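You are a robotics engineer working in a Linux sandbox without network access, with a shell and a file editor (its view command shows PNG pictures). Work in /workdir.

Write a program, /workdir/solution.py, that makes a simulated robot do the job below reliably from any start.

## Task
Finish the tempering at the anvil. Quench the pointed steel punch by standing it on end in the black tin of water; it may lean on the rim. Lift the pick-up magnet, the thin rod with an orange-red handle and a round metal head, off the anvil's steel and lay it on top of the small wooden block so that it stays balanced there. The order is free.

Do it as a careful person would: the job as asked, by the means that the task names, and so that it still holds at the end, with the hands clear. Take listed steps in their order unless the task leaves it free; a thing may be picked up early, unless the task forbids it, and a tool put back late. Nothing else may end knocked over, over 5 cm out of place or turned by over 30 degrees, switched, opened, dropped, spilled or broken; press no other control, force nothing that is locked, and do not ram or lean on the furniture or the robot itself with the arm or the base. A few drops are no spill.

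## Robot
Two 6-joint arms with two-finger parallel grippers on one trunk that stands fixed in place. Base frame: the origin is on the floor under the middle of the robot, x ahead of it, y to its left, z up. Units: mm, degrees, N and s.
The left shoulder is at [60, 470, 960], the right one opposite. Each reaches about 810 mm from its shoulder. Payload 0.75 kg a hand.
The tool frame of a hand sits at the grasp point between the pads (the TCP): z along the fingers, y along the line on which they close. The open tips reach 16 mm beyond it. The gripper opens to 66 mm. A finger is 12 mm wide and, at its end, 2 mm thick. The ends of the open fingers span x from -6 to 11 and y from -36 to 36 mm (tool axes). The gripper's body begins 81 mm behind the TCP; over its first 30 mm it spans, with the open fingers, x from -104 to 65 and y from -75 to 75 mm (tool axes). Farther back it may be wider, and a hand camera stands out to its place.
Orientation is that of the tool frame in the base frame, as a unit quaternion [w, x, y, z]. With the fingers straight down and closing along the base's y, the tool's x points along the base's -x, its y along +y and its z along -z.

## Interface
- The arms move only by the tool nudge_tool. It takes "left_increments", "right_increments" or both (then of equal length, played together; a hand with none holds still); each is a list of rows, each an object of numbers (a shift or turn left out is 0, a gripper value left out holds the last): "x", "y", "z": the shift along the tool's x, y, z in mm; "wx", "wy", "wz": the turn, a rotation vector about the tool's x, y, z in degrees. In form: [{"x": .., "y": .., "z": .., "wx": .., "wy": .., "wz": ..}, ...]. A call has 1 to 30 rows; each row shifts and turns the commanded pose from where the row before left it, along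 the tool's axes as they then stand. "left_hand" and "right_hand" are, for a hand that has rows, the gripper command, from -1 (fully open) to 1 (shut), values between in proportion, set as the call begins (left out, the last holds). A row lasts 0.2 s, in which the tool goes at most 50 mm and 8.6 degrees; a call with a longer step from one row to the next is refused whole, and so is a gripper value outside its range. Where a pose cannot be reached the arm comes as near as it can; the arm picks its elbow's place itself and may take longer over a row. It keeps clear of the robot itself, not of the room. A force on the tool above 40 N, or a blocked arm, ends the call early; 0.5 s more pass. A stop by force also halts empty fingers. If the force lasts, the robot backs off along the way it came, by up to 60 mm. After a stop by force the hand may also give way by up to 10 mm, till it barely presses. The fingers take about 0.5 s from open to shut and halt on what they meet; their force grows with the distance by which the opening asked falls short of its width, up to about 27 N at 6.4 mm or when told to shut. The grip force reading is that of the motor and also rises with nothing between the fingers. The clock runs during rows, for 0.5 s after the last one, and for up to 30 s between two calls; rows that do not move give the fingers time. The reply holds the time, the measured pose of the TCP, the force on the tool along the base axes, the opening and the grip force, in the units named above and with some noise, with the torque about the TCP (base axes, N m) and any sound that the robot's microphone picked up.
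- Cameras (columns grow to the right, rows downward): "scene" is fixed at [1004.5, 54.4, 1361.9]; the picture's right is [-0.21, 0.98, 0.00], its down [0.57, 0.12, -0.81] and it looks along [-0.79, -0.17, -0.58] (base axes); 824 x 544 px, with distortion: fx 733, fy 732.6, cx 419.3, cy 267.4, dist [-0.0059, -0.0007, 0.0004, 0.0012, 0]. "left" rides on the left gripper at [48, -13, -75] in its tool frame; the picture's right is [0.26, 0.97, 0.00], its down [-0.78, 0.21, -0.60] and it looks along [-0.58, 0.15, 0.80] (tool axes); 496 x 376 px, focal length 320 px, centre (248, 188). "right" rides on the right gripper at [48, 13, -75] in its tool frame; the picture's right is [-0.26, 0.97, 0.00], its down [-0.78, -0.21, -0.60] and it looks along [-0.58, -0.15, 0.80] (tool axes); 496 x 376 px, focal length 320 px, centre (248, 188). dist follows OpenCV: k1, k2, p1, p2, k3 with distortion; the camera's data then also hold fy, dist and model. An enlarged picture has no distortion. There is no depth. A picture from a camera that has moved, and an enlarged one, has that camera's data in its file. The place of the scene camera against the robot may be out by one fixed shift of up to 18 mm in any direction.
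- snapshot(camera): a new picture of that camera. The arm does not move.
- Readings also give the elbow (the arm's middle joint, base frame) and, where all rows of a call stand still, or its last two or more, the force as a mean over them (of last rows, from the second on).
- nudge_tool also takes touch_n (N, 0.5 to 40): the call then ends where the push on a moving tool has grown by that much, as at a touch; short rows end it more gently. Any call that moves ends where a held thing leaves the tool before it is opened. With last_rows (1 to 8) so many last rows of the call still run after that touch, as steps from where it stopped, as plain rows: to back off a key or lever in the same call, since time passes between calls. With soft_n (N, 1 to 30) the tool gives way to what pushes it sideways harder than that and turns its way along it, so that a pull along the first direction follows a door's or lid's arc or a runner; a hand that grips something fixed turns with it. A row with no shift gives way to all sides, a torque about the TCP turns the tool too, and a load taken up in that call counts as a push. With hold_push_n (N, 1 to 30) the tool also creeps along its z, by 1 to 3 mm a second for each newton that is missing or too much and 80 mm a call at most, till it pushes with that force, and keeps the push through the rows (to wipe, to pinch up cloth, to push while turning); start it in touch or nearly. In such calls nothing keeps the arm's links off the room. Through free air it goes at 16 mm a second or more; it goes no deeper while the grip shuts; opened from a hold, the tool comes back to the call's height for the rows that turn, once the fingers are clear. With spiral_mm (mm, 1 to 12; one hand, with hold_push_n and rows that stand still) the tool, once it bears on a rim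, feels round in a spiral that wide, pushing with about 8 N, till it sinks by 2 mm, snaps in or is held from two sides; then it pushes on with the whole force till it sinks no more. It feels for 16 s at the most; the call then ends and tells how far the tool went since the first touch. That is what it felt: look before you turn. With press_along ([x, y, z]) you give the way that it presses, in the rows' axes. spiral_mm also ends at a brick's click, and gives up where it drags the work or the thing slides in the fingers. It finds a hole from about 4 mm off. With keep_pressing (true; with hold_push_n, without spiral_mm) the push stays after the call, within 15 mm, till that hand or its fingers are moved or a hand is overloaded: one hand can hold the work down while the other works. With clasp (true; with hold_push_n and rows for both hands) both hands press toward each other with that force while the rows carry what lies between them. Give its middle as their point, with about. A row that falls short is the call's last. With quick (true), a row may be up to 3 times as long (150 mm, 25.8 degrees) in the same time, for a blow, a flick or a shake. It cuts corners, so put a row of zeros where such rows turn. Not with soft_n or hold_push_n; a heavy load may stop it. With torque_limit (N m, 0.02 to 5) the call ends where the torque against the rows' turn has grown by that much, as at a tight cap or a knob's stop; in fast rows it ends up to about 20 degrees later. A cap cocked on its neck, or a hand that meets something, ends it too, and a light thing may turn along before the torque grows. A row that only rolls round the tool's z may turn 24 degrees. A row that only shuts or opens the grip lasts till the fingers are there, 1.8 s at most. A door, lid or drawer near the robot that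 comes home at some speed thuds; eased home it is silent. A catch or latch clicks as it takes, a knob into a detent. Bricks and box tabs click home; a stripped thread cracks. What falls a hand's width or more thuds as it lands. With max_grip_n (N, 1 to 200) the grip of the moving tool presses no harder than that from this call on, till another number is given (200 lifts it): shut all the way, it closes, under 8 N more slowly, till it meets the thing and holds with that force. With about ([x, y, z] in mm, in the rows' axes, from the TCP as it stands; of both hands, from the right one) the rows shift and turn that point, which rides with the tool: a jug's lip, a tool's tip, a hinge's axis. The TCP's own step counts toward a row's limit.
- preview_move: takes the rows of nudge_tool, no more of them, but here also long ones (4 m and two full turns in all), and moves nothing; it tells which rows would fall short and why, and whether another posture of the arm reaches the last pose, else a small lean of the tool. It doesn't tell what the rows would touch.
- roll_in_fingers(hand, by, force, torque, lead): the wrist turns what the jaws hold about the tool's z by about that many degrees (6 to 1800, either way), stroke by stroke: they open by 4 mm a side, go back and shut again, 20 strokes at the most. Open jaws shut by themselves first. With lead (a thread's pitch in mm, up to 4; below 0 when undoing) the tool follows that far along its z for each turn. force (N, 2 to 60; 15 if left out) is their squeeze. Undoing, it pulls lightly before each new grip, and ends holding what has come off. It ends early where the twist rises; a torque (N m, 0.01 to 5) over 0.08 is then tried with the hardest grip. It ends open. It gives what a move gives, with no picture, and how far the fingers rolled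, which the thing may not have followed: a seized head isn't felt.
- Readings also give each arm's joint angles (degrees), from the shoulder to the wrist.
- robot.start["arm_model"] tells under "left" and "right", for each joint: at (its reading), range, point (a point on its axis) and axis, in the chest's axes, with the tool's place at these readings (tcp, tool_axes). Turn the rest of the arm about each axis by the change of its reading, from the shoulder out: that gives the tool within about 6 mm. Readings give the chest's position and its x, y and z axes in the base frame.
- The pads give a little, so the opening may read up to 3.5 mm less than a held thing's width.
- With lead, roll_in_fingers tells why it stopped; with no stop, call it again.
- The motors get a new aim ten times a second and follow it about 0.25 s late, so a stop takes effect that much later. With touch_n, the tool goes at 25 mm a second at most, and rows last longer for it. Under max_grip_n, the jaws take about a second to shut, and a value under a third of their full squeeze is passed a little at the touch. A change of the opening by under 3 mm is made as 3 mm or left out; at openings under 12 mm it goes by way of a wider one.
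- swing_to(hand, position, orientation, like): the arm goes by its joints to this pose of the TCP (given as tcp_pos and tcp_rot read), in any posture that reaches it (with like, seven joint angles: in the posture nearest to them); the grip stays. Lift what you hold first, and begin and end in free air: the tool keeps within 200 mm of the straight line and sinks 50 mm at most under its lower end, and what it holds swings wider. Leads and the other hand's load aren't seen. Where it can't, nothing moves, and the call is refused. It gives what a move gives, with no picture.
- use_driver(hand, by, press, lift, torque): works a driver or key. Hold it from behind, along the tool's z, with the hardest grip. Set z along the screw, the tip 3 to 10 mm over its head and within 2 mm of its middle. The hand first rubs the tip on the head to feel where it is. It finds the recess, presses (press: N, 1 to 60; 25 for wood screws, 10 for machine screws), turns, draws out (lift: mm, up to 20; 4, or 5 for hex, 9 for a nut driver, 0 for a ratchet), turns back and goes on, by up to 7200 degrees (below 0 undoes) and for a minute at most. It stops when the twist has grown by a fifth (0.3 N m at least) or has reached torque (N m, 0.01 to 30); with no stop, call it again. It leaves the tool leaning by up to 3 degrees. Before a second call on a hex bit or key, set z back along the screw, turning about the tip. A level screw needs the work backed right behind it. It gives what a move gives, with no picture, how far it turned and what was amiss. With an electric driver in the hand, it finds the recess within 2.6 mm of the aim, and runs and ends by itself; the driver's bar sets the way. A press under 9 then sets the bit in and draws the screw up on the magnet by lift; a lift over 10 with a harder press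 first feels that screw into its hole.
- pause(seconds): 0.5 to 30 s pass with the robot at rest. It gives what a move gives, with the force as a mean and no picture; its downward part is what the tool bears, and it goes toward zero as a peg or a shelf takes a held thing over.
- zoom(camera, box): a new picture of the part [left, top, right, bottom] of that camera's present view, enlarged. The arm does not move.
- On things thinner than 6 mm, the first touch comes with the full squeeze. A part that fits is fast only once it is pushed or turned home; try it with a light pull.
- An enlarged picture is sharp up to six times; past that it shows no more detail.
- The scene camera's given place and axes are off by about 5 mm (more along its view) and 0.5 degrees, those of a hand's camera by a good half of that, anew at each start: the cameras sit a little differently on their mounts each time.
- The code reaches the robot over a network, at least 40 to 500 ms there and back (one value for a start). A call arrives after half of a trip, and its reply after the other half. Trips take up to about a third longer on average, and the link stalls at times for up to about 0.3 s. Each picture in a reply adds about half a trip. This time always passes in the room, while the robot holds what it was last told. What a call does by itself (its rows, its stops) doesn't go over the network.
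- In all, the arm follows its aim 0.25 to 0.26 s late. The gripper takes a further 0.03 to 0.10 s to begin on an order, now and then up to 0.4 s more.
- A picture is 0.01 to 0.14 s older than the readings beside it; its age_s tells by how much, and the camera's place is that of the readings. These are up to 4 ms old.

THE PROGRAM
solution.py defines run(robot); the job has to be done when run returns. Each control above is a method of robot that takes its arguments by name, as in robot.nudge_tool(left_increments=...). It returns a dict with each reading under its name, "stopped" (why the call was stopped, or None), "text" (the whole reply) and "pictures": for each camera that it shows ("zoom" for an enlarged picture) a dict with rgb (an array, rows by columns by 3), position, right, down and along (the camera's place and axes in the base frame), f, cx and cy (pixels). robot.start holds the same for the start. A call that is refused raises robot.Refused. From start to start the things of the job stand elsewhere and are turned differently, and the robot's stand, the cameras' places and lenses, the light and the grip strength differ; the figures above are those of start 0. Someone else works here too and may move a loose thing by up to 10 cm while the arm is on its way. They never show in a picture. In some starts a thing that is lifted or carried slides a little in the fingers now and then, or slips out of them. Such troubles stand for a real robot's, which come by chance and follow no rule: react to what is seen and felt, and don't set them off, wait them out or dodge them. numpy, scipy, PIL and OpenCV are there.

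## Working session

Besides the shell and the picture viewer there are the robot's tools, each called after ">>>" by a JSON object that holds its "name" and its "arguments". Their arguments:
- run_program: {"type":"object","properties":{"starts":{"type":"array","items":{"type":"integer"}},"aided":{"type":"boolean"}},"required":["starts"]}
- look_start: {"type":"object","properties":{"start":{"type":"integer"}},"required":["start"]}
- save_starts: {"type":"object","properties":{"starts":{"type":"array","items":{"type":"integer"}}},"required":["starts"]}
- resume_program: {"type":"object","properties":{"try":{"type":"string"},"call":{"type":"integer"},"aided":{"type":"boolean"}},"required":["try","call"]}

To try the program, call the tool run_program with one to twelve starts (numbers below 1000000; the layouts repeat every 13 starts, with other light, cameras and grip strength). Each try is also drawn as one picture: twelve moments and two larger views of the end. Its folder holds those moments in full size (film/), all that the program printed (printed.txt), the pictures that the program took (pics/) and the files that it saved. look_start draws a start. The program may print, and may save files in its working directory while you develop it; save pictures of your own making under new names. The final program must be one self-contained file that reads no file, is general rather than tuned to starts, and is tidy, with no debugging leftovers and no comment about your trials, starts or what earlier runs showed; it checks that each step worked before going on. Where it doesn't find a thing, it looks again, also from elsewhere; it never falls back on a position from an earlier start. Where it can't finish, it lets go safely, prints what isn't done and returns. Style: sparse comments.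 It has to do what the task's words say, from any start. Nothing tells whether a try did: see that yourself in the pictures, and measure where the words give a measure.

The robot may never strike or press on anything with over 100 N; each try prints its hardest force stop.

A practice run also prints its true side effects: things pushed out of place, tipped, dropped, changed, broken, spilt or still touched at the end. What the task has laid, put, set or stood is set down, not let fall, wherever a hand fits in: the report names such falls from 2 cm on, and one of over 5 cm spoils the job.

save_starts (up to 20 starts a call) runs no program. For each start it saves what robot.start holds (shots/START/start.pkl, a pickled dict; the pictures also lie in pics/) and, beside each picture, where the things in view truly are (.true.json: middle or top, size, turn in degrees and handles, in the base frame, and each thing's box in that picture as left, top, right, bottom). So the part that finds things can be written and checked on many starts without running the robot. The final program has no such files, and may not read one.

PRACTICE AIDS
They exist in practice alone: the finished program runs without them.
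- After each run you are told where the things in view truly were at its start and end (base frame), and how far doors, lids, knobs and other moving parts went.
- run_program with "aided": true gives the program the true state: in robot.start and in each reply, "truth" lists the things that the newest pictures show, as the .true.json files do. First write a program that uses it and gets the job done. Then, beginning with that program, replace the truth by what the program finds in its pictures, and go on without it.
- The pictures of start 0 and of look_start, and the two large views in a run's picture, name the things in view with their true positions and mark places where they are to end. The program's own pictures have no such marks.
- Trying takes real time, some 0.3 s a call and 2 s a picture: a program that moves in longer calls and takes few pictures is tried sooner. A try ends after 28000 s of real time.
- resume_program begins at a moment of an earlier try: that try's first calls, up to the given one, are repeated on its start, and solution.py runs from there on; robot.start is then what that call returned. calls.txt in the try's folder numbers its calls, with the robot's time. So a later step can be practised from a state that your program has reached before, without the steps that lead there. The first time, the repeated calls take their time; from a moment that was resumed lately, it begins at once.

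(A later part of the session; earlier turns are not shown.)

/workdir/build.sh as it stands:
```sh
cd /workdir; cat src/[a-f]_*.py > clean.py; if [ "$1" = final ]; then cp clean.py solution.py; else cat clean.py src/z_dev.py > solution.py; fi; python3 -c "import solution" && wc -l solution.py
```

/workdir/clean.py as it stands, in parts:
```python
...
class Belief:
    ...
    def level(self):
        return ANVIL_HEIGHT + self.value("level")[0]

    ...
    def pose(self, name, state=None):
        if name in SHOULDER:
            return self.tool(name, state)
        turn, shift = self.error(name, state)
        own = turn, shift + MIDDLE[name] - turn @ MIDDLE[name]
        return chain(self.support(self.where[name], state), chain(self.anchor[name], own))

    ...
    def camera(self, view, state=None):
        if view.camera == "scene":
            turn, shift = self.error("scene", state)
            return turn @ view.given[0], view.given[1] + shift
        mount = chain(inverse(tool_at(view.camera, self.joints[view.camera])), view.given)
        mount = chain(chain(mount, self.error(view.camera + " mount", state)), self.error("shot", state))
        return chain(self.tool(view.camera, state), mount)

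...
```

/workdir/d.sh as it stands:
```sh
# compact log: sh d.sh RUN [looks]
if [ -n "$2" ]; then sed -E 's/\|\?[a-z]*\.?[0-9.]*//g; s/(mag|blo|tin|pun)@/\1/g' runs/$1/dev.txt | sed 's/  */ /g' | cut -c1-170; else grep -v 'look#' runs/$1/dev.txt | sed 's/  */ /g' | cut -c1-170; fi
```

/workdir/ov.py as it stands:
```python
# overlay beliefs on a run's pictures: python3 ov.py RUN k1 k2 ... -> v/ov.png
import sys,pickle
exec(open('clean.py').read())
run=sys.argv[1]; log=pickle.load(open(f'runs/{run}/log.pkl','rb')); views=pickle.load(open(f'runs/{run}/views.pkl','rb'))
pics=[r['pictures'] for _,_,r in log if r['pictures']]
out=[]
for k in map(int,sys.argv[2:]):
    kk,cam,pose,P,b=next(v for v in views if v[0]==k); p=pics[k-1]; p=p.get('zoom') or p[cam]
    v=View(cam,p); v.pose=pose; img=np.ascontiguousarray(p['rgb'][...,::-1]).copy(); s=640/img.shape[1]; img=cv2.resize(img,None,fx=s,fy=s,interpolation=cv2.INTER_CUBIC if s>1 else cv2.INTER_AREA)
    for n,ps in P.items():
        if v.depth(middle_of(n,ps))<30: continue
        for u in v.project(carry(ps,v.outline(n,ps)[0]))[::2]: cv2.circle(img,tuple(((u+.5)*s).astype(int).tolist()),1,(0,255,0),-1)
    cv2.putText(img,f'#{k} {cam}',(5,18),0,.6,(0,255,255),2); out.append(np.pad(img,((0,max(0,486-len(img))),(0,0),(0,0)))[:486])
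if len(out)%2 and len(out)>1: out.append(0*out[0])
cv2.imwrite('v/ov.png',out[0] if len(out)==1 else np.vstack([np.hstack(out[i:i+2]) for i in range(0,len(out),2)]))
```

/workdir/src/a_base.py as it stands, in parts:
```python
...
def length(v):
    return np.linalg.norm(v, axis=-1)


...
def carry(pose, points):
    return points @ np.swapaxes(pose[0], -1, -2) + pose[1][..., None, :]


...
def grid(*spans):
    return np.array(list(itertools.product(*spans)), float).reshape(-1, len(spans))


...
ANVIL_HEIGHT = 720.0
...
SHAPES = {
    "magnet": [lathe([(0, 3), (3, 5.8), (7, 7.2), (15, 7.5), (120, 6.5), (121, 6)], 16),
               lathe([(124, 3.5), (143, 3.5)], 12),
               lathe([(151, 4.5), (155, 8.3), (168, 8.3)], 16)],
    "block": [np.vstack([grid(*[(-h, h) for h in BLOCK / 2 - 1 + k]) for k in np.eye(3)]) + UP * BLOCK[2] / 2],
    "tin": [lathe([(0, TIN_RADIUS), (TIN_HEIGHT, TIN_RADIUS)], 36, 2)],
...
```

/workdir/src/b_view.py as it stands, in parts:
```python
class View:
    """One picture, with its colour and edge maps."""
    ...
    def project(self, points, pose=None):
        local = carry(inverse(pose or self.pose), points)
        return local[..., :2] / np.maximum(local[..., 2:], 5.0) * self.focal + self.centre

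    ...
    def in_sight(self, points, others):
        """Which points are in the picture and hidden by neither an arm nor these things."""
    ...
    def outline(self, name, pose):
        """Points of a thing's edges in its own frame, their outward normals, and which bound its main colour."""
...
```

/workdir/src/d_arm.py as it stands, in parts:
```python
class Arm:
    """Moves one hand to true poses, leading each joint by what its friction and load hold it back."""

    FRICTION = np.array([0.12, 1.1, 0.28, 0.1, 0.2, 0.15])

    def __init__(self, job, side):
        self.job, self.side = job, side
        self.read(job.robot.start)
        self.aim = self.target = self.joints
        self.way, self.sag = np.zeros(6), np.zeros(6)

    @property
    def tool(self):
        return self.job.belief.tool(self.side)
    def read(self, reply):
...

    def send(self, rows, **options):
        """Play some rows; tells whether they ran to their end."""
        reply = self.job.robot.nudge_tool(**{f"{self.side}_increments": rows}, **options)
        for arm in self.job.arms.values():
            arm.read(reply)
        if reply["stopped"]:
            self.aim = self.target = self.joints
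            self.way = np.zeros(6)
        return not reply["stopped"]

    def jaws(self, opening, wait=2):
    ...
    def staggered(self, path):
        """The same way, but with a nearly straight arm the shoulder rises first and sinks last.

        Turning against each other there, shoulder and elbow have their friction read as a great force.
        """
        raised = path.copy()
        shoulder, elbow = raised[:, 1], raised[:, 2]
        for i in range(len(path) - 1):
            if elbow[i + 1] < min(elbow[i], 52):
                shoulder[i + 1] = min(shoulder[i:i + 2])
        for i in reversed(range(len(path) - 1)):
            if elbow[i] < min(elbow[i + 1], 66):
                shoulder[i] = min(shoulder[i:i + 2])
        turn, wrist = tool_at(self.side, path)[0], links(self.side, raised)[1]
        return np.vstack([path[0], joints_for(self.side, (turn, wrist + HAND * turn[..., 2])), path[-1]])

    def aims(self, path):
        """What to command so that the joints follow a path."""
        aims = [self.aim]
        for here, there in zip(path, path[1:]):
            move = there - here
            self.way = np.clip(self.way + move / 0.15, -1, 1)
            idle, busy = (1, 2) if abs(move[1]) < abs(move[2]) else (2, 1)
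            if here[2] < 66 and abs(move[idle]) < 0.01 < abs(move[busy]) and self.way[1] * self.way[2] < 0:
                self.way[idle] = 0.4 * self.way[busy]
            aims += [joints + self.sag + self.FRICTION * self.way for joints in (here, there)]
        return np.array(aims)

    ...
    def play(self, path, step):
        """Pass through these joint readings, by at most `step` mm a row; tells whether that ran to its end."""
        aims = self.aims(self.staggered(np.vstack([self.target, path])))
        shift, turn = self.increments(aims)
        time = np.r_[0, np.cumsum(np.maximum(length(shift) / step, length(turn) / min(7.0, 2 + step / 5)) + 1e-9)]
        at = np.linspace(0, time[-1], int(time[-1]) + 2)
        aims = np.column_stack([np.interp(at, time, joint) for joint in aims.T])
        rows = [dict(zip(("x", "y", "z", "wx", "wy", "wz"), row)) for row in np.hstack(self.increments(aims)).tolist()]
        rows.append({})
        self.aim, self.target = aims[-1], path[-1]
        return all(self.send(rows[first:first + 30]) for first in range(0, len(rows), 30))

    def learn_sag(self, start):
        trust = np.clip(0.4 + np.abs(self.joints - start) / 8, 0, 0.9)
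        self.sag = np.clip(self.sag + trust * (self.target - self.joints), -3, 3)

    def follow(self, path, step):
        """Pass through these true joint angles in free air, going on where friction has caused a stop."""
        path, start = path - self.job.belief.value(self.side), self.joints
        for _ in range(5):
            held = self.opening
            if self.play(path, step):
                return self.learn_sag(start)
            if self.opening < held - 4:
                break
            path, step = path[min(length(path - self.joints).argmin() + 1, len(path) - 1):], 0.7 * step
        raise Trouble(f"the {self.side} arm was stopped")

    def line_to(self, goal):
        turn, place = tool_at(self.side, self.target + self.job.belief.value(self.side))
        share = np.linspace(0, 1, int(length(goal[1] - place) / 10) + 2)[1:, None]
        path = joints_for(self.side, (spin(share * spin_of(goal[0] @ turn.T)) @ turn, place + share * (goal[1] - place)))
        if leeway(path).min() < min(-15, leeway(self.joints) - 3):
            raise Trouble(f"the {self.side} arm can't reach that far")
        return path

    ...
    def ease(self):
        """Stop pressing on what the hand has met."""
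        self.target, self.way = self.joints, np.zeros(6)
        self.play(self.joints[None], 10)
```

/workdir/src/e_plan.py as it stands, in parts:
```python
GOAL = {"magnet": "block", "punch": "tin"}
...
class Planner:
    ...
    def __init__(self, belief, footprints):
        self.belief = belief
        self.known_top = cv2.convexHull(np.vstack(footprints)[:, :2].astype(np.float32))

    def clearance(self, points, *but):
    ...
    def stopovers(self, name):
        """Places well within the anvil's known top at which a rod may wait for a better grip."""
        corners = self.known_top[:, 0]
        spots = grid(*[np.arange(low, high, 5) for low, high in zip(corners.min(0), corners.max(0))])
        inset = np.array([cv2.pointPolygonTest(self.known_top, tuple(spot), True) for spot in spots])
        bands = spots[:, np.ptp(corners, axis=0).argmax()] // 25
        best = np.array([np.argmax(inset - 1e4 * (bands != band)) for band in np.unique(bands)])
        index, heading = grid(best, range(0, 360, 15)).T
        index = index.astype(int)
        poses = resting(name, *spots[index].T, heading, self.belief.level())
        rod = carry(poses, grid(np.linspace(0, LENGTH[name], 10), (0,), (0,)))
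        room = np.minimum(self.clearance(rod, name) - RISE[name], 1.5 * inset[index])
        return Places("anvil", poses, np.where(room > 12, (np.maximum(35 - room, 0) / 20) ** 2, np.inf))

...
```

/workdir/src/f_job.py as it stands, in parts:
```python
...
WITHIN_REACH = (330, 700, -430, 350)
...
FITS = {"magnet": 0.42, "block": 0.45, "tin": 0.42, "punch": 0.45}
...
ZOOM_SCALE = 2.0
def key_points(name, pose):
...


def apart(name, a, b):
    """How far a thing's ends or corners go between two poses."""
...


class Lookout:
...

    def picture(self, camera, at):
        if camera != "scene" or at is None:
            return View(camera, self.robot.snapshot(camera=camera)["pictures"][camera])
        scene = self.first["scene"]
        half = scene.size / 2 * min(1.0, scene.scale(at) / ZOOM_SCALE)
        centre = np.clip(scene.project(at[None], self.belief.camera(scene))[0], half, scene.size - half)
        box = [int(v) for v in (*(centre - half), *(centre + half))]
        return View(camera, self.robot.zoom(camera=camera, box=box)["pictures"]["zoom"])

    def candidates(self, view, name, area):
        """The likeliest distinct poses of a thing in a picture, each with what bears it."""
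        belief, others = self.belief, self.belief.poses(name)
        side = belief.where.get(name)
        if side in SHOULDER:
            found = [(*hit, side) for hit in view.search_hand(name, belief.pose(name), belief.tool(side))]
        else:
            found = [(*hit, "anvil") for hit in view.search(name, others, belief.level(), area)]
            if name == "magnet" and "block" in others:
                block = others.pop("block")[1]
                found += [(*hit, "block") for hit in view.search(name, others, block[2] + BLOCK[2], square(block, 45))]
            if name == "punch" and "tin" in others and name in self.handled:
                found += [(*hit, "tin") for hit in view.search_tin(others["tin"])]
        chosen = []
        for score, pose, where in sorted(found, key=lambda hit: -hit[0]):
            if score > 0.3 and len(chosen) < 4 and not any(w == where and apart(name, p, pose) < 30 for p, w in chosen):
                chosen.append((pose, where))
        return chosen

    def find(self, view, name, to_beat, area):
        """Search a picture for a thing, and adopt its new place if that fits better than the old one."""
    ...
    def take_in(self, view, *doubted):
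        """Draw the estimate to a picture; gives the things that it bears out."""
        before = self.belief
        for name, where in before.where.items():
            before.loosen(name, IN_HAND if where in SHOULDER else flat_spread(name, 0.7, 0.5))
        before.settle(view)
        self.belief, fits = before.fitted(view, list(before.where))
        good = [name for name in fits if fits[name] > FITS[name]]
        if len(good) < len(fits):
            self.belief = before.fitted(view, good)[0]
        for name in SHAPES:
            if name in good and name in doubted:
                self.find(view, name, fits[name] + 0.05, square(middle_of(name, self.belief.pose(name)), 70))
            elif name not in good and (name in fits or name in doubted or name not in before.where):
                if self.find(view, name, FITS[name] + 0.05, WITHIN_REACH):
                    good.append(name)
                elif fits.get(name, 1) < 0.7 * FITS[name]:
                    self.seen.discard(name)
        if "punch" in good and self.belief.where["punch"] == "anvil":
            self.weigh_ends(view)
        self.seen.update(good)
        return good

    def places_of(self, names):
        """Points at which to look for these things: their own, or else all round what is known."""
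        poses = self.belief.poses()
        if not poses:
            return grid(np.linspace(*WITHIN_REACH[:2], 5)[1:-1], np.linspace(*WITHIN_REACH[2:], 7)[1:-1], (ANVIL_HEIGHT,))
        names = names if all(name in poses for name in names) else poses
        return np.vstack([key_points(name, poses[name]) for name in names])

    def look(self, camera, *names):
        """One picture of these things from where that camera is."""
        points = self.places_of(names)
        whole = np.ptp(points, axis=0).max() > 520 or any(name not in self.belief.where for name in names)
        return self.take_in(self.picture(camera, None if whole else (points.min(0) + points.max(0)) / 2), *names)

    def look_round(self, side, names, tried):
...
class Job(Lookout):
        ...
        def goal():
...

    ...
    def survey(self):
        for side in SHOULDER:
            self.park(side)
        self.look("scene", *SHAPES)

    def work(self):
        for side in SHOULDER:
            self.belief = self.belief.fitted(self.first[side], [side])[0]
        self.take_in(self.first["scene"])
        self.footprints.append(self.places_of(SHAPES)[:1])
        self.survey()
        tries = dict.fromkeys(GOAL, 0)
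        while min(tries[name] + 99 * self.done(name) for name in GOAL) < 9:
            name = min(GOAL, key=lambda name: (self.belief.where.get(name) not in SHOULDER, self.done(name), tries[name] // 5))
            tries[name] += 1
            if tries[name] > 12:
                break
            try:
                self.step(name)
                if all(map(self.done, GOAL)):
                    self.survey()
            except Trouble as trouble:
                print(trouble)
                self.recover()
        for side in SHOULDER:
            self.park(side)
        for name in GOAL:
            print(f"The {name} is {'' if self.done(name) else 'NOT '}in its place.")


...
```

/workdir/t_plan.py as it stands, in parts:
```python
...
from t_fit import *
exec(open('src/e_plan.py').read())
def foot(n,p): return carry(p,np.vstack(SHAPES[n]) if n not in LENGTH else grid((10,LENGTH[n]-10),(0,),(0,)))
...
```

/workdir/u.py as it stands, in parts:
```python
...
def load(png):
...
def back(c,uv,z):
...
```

View /workdir/v/ov.png

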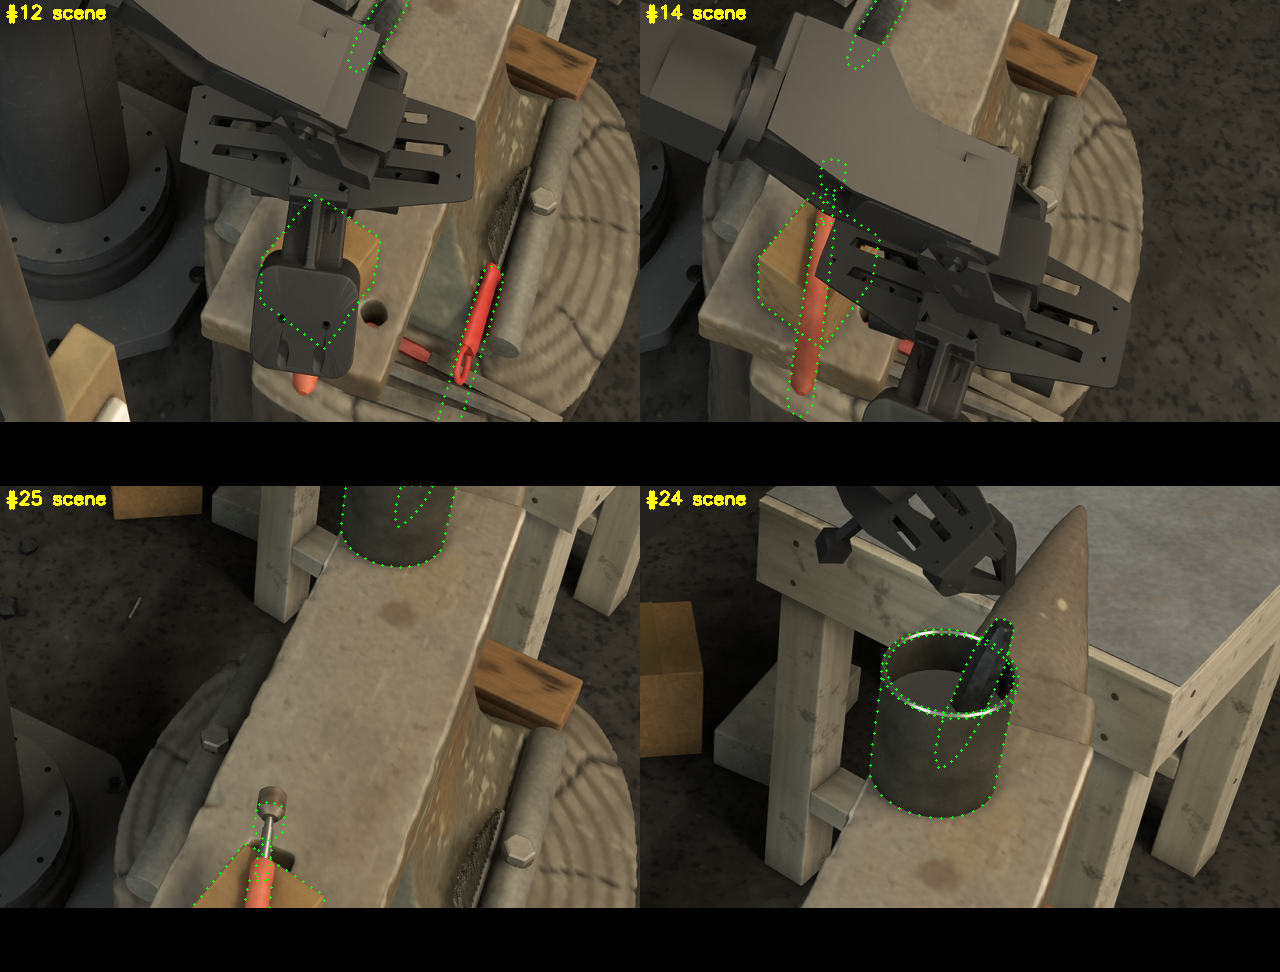

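```bash
cd /workdir; python3 - <<'E'
def sub(f,*pairs):
    s=open(f).read()
    for a,b in zip(pairs[::2],pairs[1::2]):
        assert s.count(a)==1,(f,a,s.count(a))
        s=s.replace(a,b)
    open(f,'w').write(s)
open('ed.py','w').write('''def sub(f,*pairs):
    f='/workdir/src/'+f; s=open(f).read()
    for a,b in zip(pairs[::2],pairs[1::2]):
        assert s.count(a)==1,(f,a,s.count(a))
        s=s.replace(a,b)
    open(f,'w').write(s)
''')
sub('src/d_arm.py',
'''    FRICTION = np.array([0.12, 1.1, 0.28, 0.1, 0.2, 0.15])

''','',
'''        self.way, self.sag = np.zeros(6), np.zeros(6)
''','''        self.way = np.zeros(6)
        self.leads = np.array([[-0.12, -2.4, -0.1, -0.1, -0.5, -0.2], [0.12, 0.25, 0.5, 0.2, -0.1, 0.1]])
''',
'''    """Moves one hand to true poses, leading each joint by what its friction and load hold it back."""
''','''    """Moves one hand to true poses, leading each joint by what its friction and load hold it back.

    `leads` holds that angle for a falling and for a growing joint angle, and `way` runs from -1 to 1 between them.
    """
''',
'''            if elbow[i + 1] < min(elbow[i], 52):''','''            if elbow[i + 1] < min(elbow[i], 52) and np.ptp(elbow) > 1.5:''',
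'''            aims += [joints + self.sag + self.FRICTION * self.way for joints in (here, there)]''',
'''            lead = (self.leads[0] * (1 - self.way) + self.leads[1] * (1 + self.way)) / 2
            aims += [here + lead, there + lead]''',
'''self.staggered(np.vstack([self.target, path]))''','self.staggered(path)',
'''    def learn_sag(self, start):
        trust = np.clip(0.4 + np.abs(self.joints - start) / 8, 0, 0.9)
        self.sag = np.clip(self.sag + trust * (self.target - self.joints), -3, 3)
''','''    def learn_leads(self, start):
        trust = np.tile(np.minimum(0.4 + np.abs(self.joints - start) / 10, 0.8), (2, 1))
        trust[:, 1] *= (self.way[1] == [-1, 1]) & (self.joints[1] > 25)
        self.leads += trust * np.clip(self.target - self.joints, -1.5, 1.5)
''',
'return self.learn_sag(start)','return self.learn_leads(start)',
'''                self.learn_sag(start)''','''                self.learn_leads(start)''',
'''            path, step = path[min(length(path - self.joints).argmin() + 1, len(path) - 1):], 0.7 * step''',
'''            onward = min(length(path - self.joints).argmin() + 1, len(path) - 1)
            path, step = np.vstack([self.joints, path[onward:]]), 0.7 * step''',
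'''int(length(goal[1] - place) / 10) + 2)[1:, None]''','''int(length(goal[1] - place) / 10) + 2)[:, None]''',
'''        self.target, self.way = self.joints, np.zeros(6)
        self.play(self.joints[None], 10)''','''        self.way = np.zeros(6)
        self.play(self.joints[None], 10)''')
sub('src/f_job.py',
'''    def picture(self, camera, at):
        if camera != "scene" or at is None:
            return View(camera, self.robot.snapshot(camera=camera)["pictures"][camera])
        scene = self.first["scene"]
        half = scene.size / 2 * min(1.0, scene.scale(at) / ZOOM_SCALE)
        centre = np.clip(scene.project(at[None], self.belief.camera(scene))[0], half, scene.size - half)
        box = [int(v) for v in (*(centre - half), *(centre + half))]
        return View(camera, self.robot.zoom(camera=camera, box=box)["pictures"]["zoom"])
''','''    def picture(self, camera, points):
        """A new picture; the scene camera's is enlarged round these points."""
        if camera == "scene":
            scene = self.first[camera]
            pixels, scale = scene.project(points, self.belief.camera(scene)), scene.scale(points).mean()
            share = max(scale / ZOOM_SCALE, *((np.ptp(pixels, axis=0) + 100 * scale) / scene.size))
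            if share < 0.9:
                half = scene.size * share / 2
                centre = np.clip((pixels.min(0) + pixels.max(0)) / 2, half, scene.size - half)
                box = [int(v) for v in (*(centre - half), *(centre + half))]
                return View(camera, self.robot.zoom(camera=camera, box=box)["pictures"]["zoom"])
        return View(camera, self.robot.snapshot(camera=camera)["pictures"][camera])

    def area(self):
        """Where things may be: within reach and, once that is known, about the anvil."""
        if not self.footprints:
            return WITHIN_REACH
        x, y, _ = np.vstack(self.footprints).T
        return x.max() - 170, x.min() + 170, max(y.min() - 150, WITHIN_REACH[2]), y.max() + 150
''',
'''            if score > 0.3 and len(chosen) < 4 and not any(w == where and apart(name, p, pose) < 30 for p, w in chosen):
                chosen.append((pose, where))
        return chosen
''','''            if score < 0.3 or len(chosen) == 4:
                break
            if not any(w == where and apart(name, p, pose) < 30 for p, w in chosen):
                chosen.append((pose, where))
        return [(pose, where) for pose, where in chosen if where not in ("anvil", "block")
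                or view.in_sight(carry(pose, view.outline(name, pose)[0]), belief.poses(name)).mean() > 0.55]
''',
'''            elif name not in good and (name in fits or name in doubted or name not in before.where):
                if self.find(view, name, FITS[name] + 0.05, WITHIN_REACH):''','''            elif name not in good and (name in fits or name not in self.seen):
                if self.find(view, name, FITS[name] + 0.05, self.area()):''',
'''        """Points at which to look for these things: their own, or else all round what is known."""
        poses = self.belief.poses()
        if not poses:
            return grid(np.linspace(*WITHIN_REACH[:2], 5)[1:-1], np.linspace(*WITHIN_REACH[2:], 7)[1:-1], (ANVIL_HEIGHT,))
        names = names if all(name in poses for name in names) else poses
        return np.vstack([key_points(name, poses[name]) for name in names])
''','''        """Points at which to look for these things: their own, or else all over the anvil."""
        if all(name in self.belief.where for name in names):
            return np.vstack([key_points(name, self.belief.pose(name)) for name in names])
        area = self.area()
        return grid(np.linspace(*area[:2], 5)[1:-1], np.linspace(*area[2:], 9)[1:-1], (self.belief.level(),))
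''',
'''        points = self.places_of(names)
        whole = np.ptp(points, axis=0).max() > 520 or any(name not in self.belief.where for name in names)
        return self.take_in(self.picture(camera, None if whole else (points.min(0) + points.max(0)) / 2), *names)
''','''        return self.take_in(self.picture(camera, self.places_of(names)), *names)
''',
'''        self.footprints.append(self.places_of(SHAPES)[:1])
''','',
'''        self.look("scene", *SHAPES)
''','''        self.look("scene", *SHAPES)
        for name in GOAL:
            self.look("scene", name)
''')
sub('src/e_plan.py','''        self.belief = belief
        self.known_top = cv2.convexHull(np.vstack(footprints)[:, :2].astype(np.float32))
''','''        self.belief, self.footprints = belief, footprints
''','''        corners = self.known_top[:, 0]
''','''        corners = cv2.convexHull(np.vstack(self.footprints)[:, :2].astype(np.float32))[:, 0]
''','cv2.pointPolygonTest(self.known_top,','cv2.pointPolygonTest(corners,')
E
sh build.sh
```

```text
1334 solution.py
```

>>> {"name": "run_program", "arguments": {"starts": [2,3,4,5,6,7], "aided": true}}

```text
start 2: the program ran to its end; ended at 568 s after 239 calls; force stops 1, the hardest at 40 N; side effects: none; picture: runs/012_start2/film.png
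truly, at the start (base frame, mm): stout centre punch middle [432.0, -26.0, 731.0], turned -81.0 degrees; old tin middle [461.0, 133.0, 764.0], turned -47.0 degrees; pick-up magnet middle [498.0, -11.0, 728.0], turned 6.0 degrees; timber block middle [494.0, -261.0, 750.0], turned -31.0 degrees; magnet handle middle [505.0, -67.0, 728.0], slid to 85.0 (shut 0.0, open 85.0); magnet inner tube middle [502.0, -39.0, 728.0], slid to 74.0 (shut 0.0, open 74.0); gas forge plug middle [512.0, -505.0, 930.0], turned 90.0 degrees
truly, at the end (base frame, mm): stout centre punch middle [480.0, -78.0, 731.0], turned -29.0 degrees; old tin middle [461.0, 133.0, 764.0], turned -47.0 degrees; pick-up magnet middle [493.0, -235.0, 788.0], turned 10.0 degrees; timber block middle [494.0, -261.0, 750.0], turned -31.0 degrees; gas forge plug middle [512.0, -505.0, 930.0], turned 90.0 degrees; magnet handle middle [503.0, -292.0, 788.0], slid to 85.0 (shut 0.0, open 85.0); magnet inner tube middle [498.0, -264.0, 788.0], slid to 74.0 (shut 0.0, open 74.0); gas forge cord middle [615.0, -531.0, 820.0]
truly, parts that move: magnet handle slides from 0 (shut) to 85 (open) mm: 85 at the start, 85 to 85 on the way, 85 at the end; magnet inner tube slides from 0 (shut) to 74 (open) mm: 74 at the start, 74 to 74 on the way, 74 at the end
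the fingers missed the punch
the fingers missed the punch
the fingers missed the punch
the fingers missed the punch
the fingers missed the punch
the fingers missed the punch
the fingers missed the punch
the fingers missed the punch
The magnet is in its place.
The punch is NOT in its place.

start 3: the program ran to its end; ended at 255 s after 126 calls; force stops 0; side effects: none; picture: runs/012_start3/film.png
truly, at the start (base frame, mm): stout centre punch middle [495.0, -70.0, 731.0], turned 90.0 degrees; old tin middle [539.0, 94.0, 764.0], turned -160.0 degrees; pick-up magnet middle [548.0, -61.0, 728.0], turned 6.0 degrees; timber block middle [506.0, -184.0, 750.0], turned 63.0 degrees; magnet handle middle [555.0, -117.0, 728.0], slid to 85.0 (shut 0.0, open 85.0); gas forge plug middle [562.0, -555.0, 930.0], turned 90.0 degrees
truly, at the end (base frame, mm): stout centre punch middle [547.0, 81.0, 777.0], turned 124.0 degrees; old tin middle [540.0, 93.0, 764.0], turned -160.0 degrees; pick-up magnet middle [485.0, -184.0, 788.0], turned 90.0 degrees; timber block middle [506.0, -184.0, 750.0], turned 63.0 degrees; gas forge plug middle [562.0, -555.0, 930.0], turned 90.0 degrees; magnet handle middle [542.0, -184.0, 788.0], slid to 85.0 (shut 0.0, open 85.0)
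truly, parts that move: magnet handle slides from 0 (shut) to 85 (open) mm: 85 at the start, 85 to 85 on the way, 85 at the end; magnet inner tube slides from 0 (shut) to 74 (open) mm: 74 at the start, 74 to 74 on the way, 74 at the end
the punch has moved
The magnet is in its place.
The punch is in its place.

start 4: the program ran to its end; ended at 228 s after 110 calls; force stops 0; side effects: none; picture: runs/012_start4/film.png
truly, at the start (base frame, mm): stout centre punch middle [492.0, -43.0, 731.0], turned 106.0 degrees; old tin middle [507.0, 152.0, 764.0], turned -170.0 degrees; pick-up magnet middle [548.0, -11.0, 728.0], turned 6.0 degrees; timber block middle [532.0, -168.0, 750.0], turned 110.0 degrees; magnet handle middle [555.0, -67.0, 728.0], slid to 85.0 (shut 0.0, open 85.0); magnet inner tube middle [552.0, -39.0, 728.0], slid to 74.0 (shut 0.0, open 74.0)
truly, at the end (base frame, mm): stout centre punch middle [503.0, 130.0, 781.0], turned 83.0 degrees; old tin middle [507.0, 152.0, 764.0], turned -171.0 degrees; pick-up magnet middle [548.0, -148.0, 788.0], turned -40.0 degrees; timber block middle [532.0, -168.0, 750.0], turned 110.0 degrees; magnet handle middle [511.0, -192.0, 788.0], slid to 85.0 (shut 0.0, open 85.0); gas forge cord middle [665.0, -531.0, 820.0]
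truly, parts that move: magnet handle slides from 0 (shut) to 85 (open) mm: 85 at the start, 85 to 85 on the way, 85 at the end; magnet inner tube slides from 0 (shut) to 74 (open) mm: 74 at the start, 74 to 74 on the way, 74 at the end
The magnet is in its place.
The punch is in its place.

start 5: the program ran to its end; ended at 343 s after 143 calls; force stops 0; side effects: centre punch is still touched; picture: runs/012_start5/film.png
truly, at the start (base frame, mm): stout centre punch middle [445.0, 30.0, 731.0], turned 90.0 degrees; old tin middle [478.0, 177.0, 764.0], turned -66.0 degrees; pick-up magnet middle [498.0, 39.0, 728.0], turned 6.0 degrees; timber block middle [482.0, -110.0, 750.0], turned -131.0 degrees; gas forge plug middle [512.0, -455.0, 930.0], turned 90.0 degrees; magnet handle middle [505.0, -17.0, 728.0], slid to 85.0 (shut 0.0, open 85.0); magnet inner tube middle [502.0, 11.0, 728.0], slid to 74.0 (shut 0.0, open 74.0); gas forge cord middle [615.0, -481.0, 820.0]
truly, at the end (base frame, mm): stout centre punch middle [473.0, 176.0, 891.0], turned 26.0 degrees; old tin middle [478.0, 177.0, 764.0], turned -66.0 degrees; pick-up magnet middle [494.0, -89.0, 788.0], turned -30.0 degrees; timber block middle [482.0, -110.0, 750.0], turned -131.0 degrees; gas forge plug middle [512.0, -455.0, 930.0], turned 90.0 degrees; magnet inner tube middle [480.0, -114.0, 788.0], slid to 74.0 (shut 0.0, open 74.0); magnet handle middle [466.0, -139.0, 788.0], slid to 85.0 (shut 0.0, open 85.0); gas forge cord middle [615.0, -481.0, 820.0]
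truly, parts that move: magnet handle slides from 0 (shut) to 85 (open) mm: 85 at the start, 85 to 85 on the way, 85 at the end; magnet inner tube slides from 0 (shut) to 74 (open) mm: 74 at the start, 74 to 74 on the way, 74 at the end
the magnet has moved
the tin isn't under the punch
the tin isn't under the punch
the tin isn't under the punch
the tin isn't under the punch
the tin isn't under the punch
the tin isn't under the punch
the tin isn't under the punch
the tin isn't under the punch
The magnet is in its place.
The punch is NOT in its place.

start 6: the program ran to its end; ended at 210 s after 110 calls; force stops 0; side effects: none; picture: runs/012_start6/film.png
truly, at the start (base frame, mm): stout centre punch middle [445.0, 30.0, 731.0], turned 90.0 degrees; old tin middle [475.0, 160.0, 764.0], turned -69.0 degrees; pick-up magnet middle [498.0, 39.0, 728.0], turned 6.0 degrees; timber block middle [485.0, -120.0, 750.0], turned 90.0 degrees; magnet handle middle [505.0, -17.0, 728.0], slid to 85.0 (shut 0.0, open 85.0)
truly, at the end (base frame, mm): stout centre punch middle [464.0, 142.0, 779.0], turned 55.0 degrees; old tin middle [473.0, 158.0, 764.0], turned -69.0 degrees; pick-up magnet middle [503.0, -103.0, 788.0], turned -40.0 degrees; timber block middle [485.0, -120.0, 750.0], turned 90.0 degrees; gas forge cord middle [615.0, -481.0, 820.0]; magnet handle middle [466.0, -147.0, 788.0], slid to 85.0 (shut 0.0, open 85.0)
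truly, parts that move: magnet handle slides from 0 (shut) to 85 (open) mm: 85 at the start, 85 to 85 on the way, 85 at the end; magnet inner tube slides from 0 (shut) to 74 (open) mm: 74 at the start, 74 to 74 on the way, 74 at the end
The magnet is in its place.
The punch is in its place.

start 7: the program ran to its end; ended at 313 s after 151 calls; force stops 0; side effects: none; picture: runs/012_start7/film.png
truly, at the start (base frame, mm): stout centre punch middle [495.0, 69.0, 731.0], turned 101.0 degrees; old tin middle [500.0, 205.0, 764.0], turned 169.0 degrees; pick-up magnet middle [548.0, 40.0, 728.0], turned 6.0 degrees; timber block middle [513.0, -110.0, 750.0], turned 146.0 degrees; magnet handle middle [555.0, -17.0, 728.0], slid to 85.0 (shut 0.0, open 85.0)
truly, at the end (base frame, mm): stout centre punch middle [489.0, 180.0, 781.0], turned 70.0 degrees; old tin middle [495.0, 200.0, 764.0], turned 170.0 degrees; pick-up magnet middle [497.0, -98.0, 788.0], turned 50.0 degrees; timber block middle [515.0, -107.0, 750.0], turned 146.0 degrees
truly, parts that move: magnet handle slides from 0 (shut) to 85 (open) mm: 85 at the start, 85 to 85 on the way, 85 at the end; magnet inner tube slides from 0 (shut) to 74 (open) mm: 74 at the start, 74 to 74 on the way, 74 at the end
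the magnet has moved
the fingers met something above the magnet
the fingers met something above the magnet
the punch has moved
The magnet is in its place.
The punch is in its place.
```

```bash
cd /workdir; sh d.sh 012_start2 looks | sed -n '14,58p'; echo; sh d.sh 012_start5 looks | tail -48 | head -12
```

```text
 50 place magnet block [ 495. -271. 788.] h=100
 56 look#9 right mag.72 blo.89 => magr[1,-8,1] bloa[2,-6,1] tina[2,-2,1] puna[2,-5,0] lead 0.28
 56 look#10 scene mag.48 blo.90 pun.49 => magr[3,-8,2] bloa[2,-6,1] tina[2,-2,1] puna[2,-4,0] lead 0.34
 62 sink 18 False at [-0.3 -0.7 18.1] rot 0.3 Fmax 20
 68 sink -12 True at [ 2.3 3. -0.2] rot 1.0 Fmax 18
 70 look#11 right mag.71 blo.83 => magr[3,-10,1] bloa[2,-6,1] tina[3,-2,1] puna[2,-4,0] lead 0.34
 70 look#12 scene mag.49 blo.88 pun.51 => magr[2,-9,1] bloa[2,-6,1] tina[3,-2,1] puna[2,-4,0] lead 0.38
 79 look#13 right mag.77 blo.84 => magb[3,-8,0] bloa[3,-6,1] tina[3,-2,1] puna[2,-5,0] lead 0.38
 79 look#14 scene mag.71 blo.90 pun.51 => magb[3,-9,1] bloa[2,-6,1] tina[3,-2,1] puna[2,-5,0] lead 0.46
 79 grip punch right s=51 a=-0 r=5 flip=True lee 7
 93 look#15 right tin.63 pun.71 => magb[2,-9,1] bloa[2,-7,1] tina[3,-4,1] puna[2,-4,0] lead 0.49
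 93 look#16 scene mag.63 blo.90 tin.62 pun.56 => magb[3,-9,1] bloa[2,-7,1] tina[3,-3,1] puna[2,-4,0] lead 0.55
 102 sink 32 False at [-1.6 0.2 30.9] rot 0.4 Fmax 12
 102 look#17 right pun.66 => magb[2,-9,0] bloa[2,-7,0] tina[3,-3,1] puna[2,-4,0] lead 0.57
 102 look#18 scene mag.63 blo.90 tin.62 pun.62 => magb[2,-9,0] bloa[2,-7,0] tina[3,-2,1] puna[2,-4,0] lead 0.59
 108 sink 20 False at [-0.7 0.8 20.4] rot 0.1 Fmax 5
 114 sink -8 True at [ 1.6 2.5 -1.9] rot 0.8 Fmax 30
 122 shut 38.8
 124 TROUBLE the fingers missed the punch
 133 look#19 scene mag.62 blo.90 tin.64 pun.58 => magb[2,-9,0] bloa[2,-7,0] tina[3,-2,1] puna[2,-4,1] lead 0.65
 133 grip punch right s=51 a=0 r=5 flip=True lee 8
 143 look#20 right tin.63 pun.71 => magb[2,-9,0] bloa[2,-7,0] tina[2,-3,1] puna[2,-4,1] lead 0.68
 143 look#21 scene mag.63 blo.90 tin.63 pun.56 => magb[2,-9,0] bloa[2,-7,0] tina[3,-3,1] puna[2,-4,1] lead 0.74
 152 sink 32 False at [-2.1 -0.7 30.6] rot 0.7 Fmax 27
 152 look#22 right pun.66 => magb[2,-9,0] bloa[2,-7,0] tina[3,-2,1] puna[2,-4,1] lead 0.75
 152 look#23 scene mag.63 blo.90 tin.62 pun.62 => magb[2,-9,0] bloa[2,-7,0] tina[3,-2,1] puna[2,-4,1] lead 0.77
 159 sink 20 False at [ 0.9 1.2 22.7] rot 0.5 Fmax 9
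 165 sink -8 True at [ 1.7 2.4 -1.6] rot 0.7 Fmax 24
 172 shut 37.2
 173 TROUBLE the fingers missed the punch
 182 look#24 scene mag.62 blo.90 tin.64 pun.57 => magb[2,-9,0] bloa[2,-7,0] tina[3,-2,1] puna[2,-4,1] lead 0.83
 182 grip punch right s=51 a=0 r=5 flip=True lee 8
 193 look#25 right tin.63 pun.71 => magb[2,-9,0] bloa[2,-7,0] tina[3,-3,1] puna[2,-4,1] lead 0.86
 193 look#26 scene mag.63 blo.90 tin.64 pun.56 => magb[2,-9,0] bloa[2,-7,0] tina[3,-2,1] puna[2,-4,1] lead 0.92
 202 sink 32 False at [-0.5 0.7 33.3] rot 0.1 Fmax 26
 202 look#27 right pun.68 => magb[2,-9,0] bloa[1,-7,0] tina[3,-2,1] puna[2,-3,1] lead 0.94
 202 look#28 scene mag.63 blo.90 tin.62 pun.62 => magb[2,-9,0] bloa[1,-7,0] tina[3,-2,1] puna[2,-4,1] lead 1.00
 208 sink 20 False at [-1.6 -1.1 18.8] rot 0.6 Fmax 16
 215 sink -8 True at [ 1.8 1.8 -1.5] rot 0.6 Fmax 24
 222 shut 37.7
 224 TROUBLE the fingers missed the punch
 233 look#29 scene mag.62 blo.90 tin.65 pun.57 => magb[2,-9,0] bloa[1,-7,0] tina[3,-2,2] puna[2,-4,1] lead 1.05
 233 grip punch right s=51 a=0 r=5 flip=True lee 8
 244 look#30 right tin.62 pun.71 => magb[2,-9,0] bloa[1,-7,0] tina[3,-3,2] puna[2,-4,1] lead 1.08
 244 look#31 scene mag.64 blo.89 tin.63 pun.57 => magb[2,-9,0] bloa[1,-7,0] tina[3,-2,2] puna[2,-4,1] lead 1.15

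 217 shut 21.7
 220 place punch tin [475. 177. 786.] h=40
 226 look#31 left mag.50 blo.72 pun.62 => magb[-4,-1,1] bloa[-2,1,1] punl[-5,3,-2] tina[-1,3,2] lead 0.86
 226 look#32 scene mag.65 blo.73 => magb[-4,-2,1] bloa[-2,1,1] punl[-5,3,-2] tina[-1,3,2] lead 0.86
 226 TROUBLE the tin isn't under the punch
 226 look#33 scene mag.58 blo.73 => magb[-4,-2,1] bloa[-2,1,1] punl[-5,3,-1] tina[-1,3,2] lead 0.86
 236 look#34 right pun.70 tin.58 => magb[-4,-1,0] bloa[-2,1,0] punl[-3,4,-1] tina[-3,4,1] lead 0.86
 236 place punch tin [471. 179. 785.] h=30
 240 look#35 left mag.66 blo.62 pun.79 => magb[-4,-1,0] bloa[-2,1,0] punl[-5,3,0] tina[-4,4,1] lead 0.86
 240 look#36 scene mag.63 blo.73 => magb[-4,-1,0] bloa[-2,2,0] punl[-5,3,-1] tina[-4,4,1] lead 0.86
 240 TROUBLE the tin isn't under the punch
 246 look#37 scene mag.59 blo.73 => magb[-4,-1,0] bloa[-2,2,0] punl[-5,4,0] tina[-4,4,1] lead 0.86
```

```bash
cd /workdir; sh d.sh 012_start7 looks | sed -n '1,34p'
```

```text
 0 look#1 scene => maga[13,0,0] bloa[11,2,0] tina[13,4,0] puna[12,3,0] lead 0.05
 9 look#2 scene mag.77 blo.91 tin.66 pun.77 => maga[15,-2,0] bloa[13,0,0] tina[15,1,0] puna[14,1,0] lead 0.09
 9 look#3 scene mag.75 blo.91 tin.64 pun.77 => maga[15,-3,0] bloa[13,0,0] tina[16,0,0] puna[14,1,0] lead 0.13
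 9 look#4 scene mag.76 blo.91 tin.62 pun.78 => maga[15,-3,0] bloa[14,0,0] tina[16,0,0] puna[15,0,0] lead 0.19
 9 grip magnet right s=65 a=12 r=-30 flip=True lee 2
 23 look#5 right mag.86 blo.96 => maga[4,-4,0] bloa[3,-2,0] tina[5,-1,0] puna[4,-1,0] lead 0.19
 23 look#6 scene mag.74 blo.90 tin.64 pun.62 => maga[4,-4,0] bloa[3,-2,0] tina[6,-2,1] puna[4,-1,0] lead 0.21
 34 sink 32 False at [-1.2 -0.1 29.9] rot 0.2 Fmax 24
 34 look#7 right mag.94 => maga[3,-5,0] bloa[2,-3,0] tina[5,-3,1] puna[3,-2,0] lead 0.21
 34 look#8 scene mag.70 blo.87 tin.64 pun.69 => maga[3,-6,0] bloa[1,-3,0] tina[5,-3,1] puna[3,-2,0] lead 0.22
 34 TROUBLE the magnet has moved
 41 grip magnet right s=65 a=12 r=-25 flip=True lee 2
 45 look#9 right mag.91 blo.95 pun.77 => maga[3,-5,0] bloa[1,-3,0] tina[4,-3,1] puna[2,-2,0] lead 0.22
 45 look#10 scene mag.75 blo.90 tin.64 pun.65 => maga[3,-6,0] bloa[1,-3,0] tina[4,-3,1] puna[2,-2,0] lead 0.23
 52 sink 32 False at [ 0.9 -0.4 32.2] rot 0.2 Fmax 26
 52 look#11 right mag.95 => maga[3,-6,0] bloa[1,-3,0] tina[4,-3,1] puna[2,-2,0] lead 0.23
 52 look#12 scene mag.69 blo.87 tin.64 pun.69 => maga[3,-6,0] bloa[1,-3,0] tina[4,-3,1] puna[2,-2,0] lead 0.25
 59 sink 20 False at [ 2.6 1.3 24.4] rot 0.9 Fmax 15
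 63 sink -8 True at [4.1 1.2 7.4] rot 1.0 Fmax 33
 65 TROUBLE the fingers met something above the magnet
 69 grip magnet right s=65 a=12 r=-25 flip=True lee 2
 73 look#13 right mag.86 blo.95 pun.76 => maga[0,-6,1] bloa[-1,-4,0] tina[4,-4,1] puna[0,-3,0] lead 0.37
 73 look#14 scene mag.74 blo.90 tin.63 pun.65 => maga[2,-6,0] bloa[0,-4,0] tina[4,-4,1] puna[1,-3,0] lead 0.38
 82 sink 32 False at [ 1.9 0.3 34.2] rot 0.5 Fmax 30
 82 look#15 right mag.95 => maga[2,-6,0] bloa[0,-3,0] tina[4,-4,1] puna[1,-3,0] lead 0.38
 82 look#16 scene mag.70 blo.87 tin.66 pun.68 => maga[2,-6,0] bloa[0,-4,0] tina[4,-4,2] puna[1,-3,0] lead 0.39
 88 sink 20 False at [-0.1 -1.5 17.8] rot 0.2 Fmax 26
 92 sink -8 True at [3.3 1.6 7. ] rot 0.8 Fmax 31
 94 TROUBLE the fingers met something above the magnet
 97 grip magnet left s=118 a=-42 r=-0 flip=True lee 2
 111 look#17 left blo.79 => maga[2,-5,0] bloa[-1,-3,0] tina[4,-3,2] puna[1,-2,0] lead 0.39
 111 look#18 scene mag.80 blo.91 tin.62 pun.74 => maga[2,-5,0] bloa[-1,-3,0] tina[4,-3,2] puna[1,-2,0] lead 0.47
 118 sink 32 False at [ 0.1 0.8 31.2] rot 0.3 Fmax 27
 118 look#19 left mag.73 blo.93 => maga[4,-8,0] bloa[2,-6,0] tina[6,-6,2] puna[4,-5,0] lead 0.47
```

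```bash
cd /workdir; python3 - <<'E'
import pickle
log=pickle.load(open('runs/012_start2/log.pkl','rb'))
for n,kw,r in log:
    if 108<r['t']<125: print(r['t'],n,len(kw.get('right_increments',[])),kw.get('right_hand'),r['right_tcp_pos'],r['right_opening'],r['right_finger_force'],r['right_contact_force'],r['stopped'])
E
sh d.sh 012_start2 | tail -22; python3 ov.py 012_start2 17 18; cp v/ov.png v/ov1.png; python3 ov.py 012_start5 31 32 34 35
```

```text
 378 TROUBLE the fingers missed the punch
 387 grip punch right s=51 a=0 r=5 flip=True lee 8
 407 sink 32 False at [-1.1 1.7 31.9] rot 0.1 Fmax 24
 414 sink 20 False at [-1.2 -0.3 19.3] rot 0.4 Fmax 12
 420 sink -8 True at [ 1.7 1.2 -1.6] rot 0.6 Fmax 33
 428 shut 36.3
 429 TROUBLE the fingers missed the punch
 438 grip punch right s=51 a=0 r=5 flip=True lee 8
 458 sink 32 False at [-0.3 1.2 33.1] rot 0.3 Fmax 26
 465 sink 20 False at [-0.9 0.2 19.6] rot 0.4 Fmax 10
 471 sink -8 True at [ 2. 1.9 -1.5] rot 0.6 Fmax 25
 479 shut 38.8
 481 TROUBLE the fingers missed the punch
 491 grip punch right s=52 a=-6 r=0 flip=True lee 8
 510 sink 32 False at [-2.3 -0.5 31. ] rot 0.6 Fmax 21
 517 sink 20 False at [-0.4 0.7 20. ] rot 0.2 Fmax 24
 521 sink -8 True at [3.3 2.8 0.5] rot 1.0 Fmax 24
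 525 shut 21.6
 529 place punch anvil [476. -81. 731.] h=-30
 538 sink 18 False at [ 0.1 -0.1 18. ] rot 0.2 Fmax 31
 543 sink -12 True at [2.1 1.5 1. ] rot 0.4 Fmax 27
 567 calls 240 cpu 102Traceback (most recent call last):
  File "<stdin>", line 4, in <module>
KeyError: 't'
```

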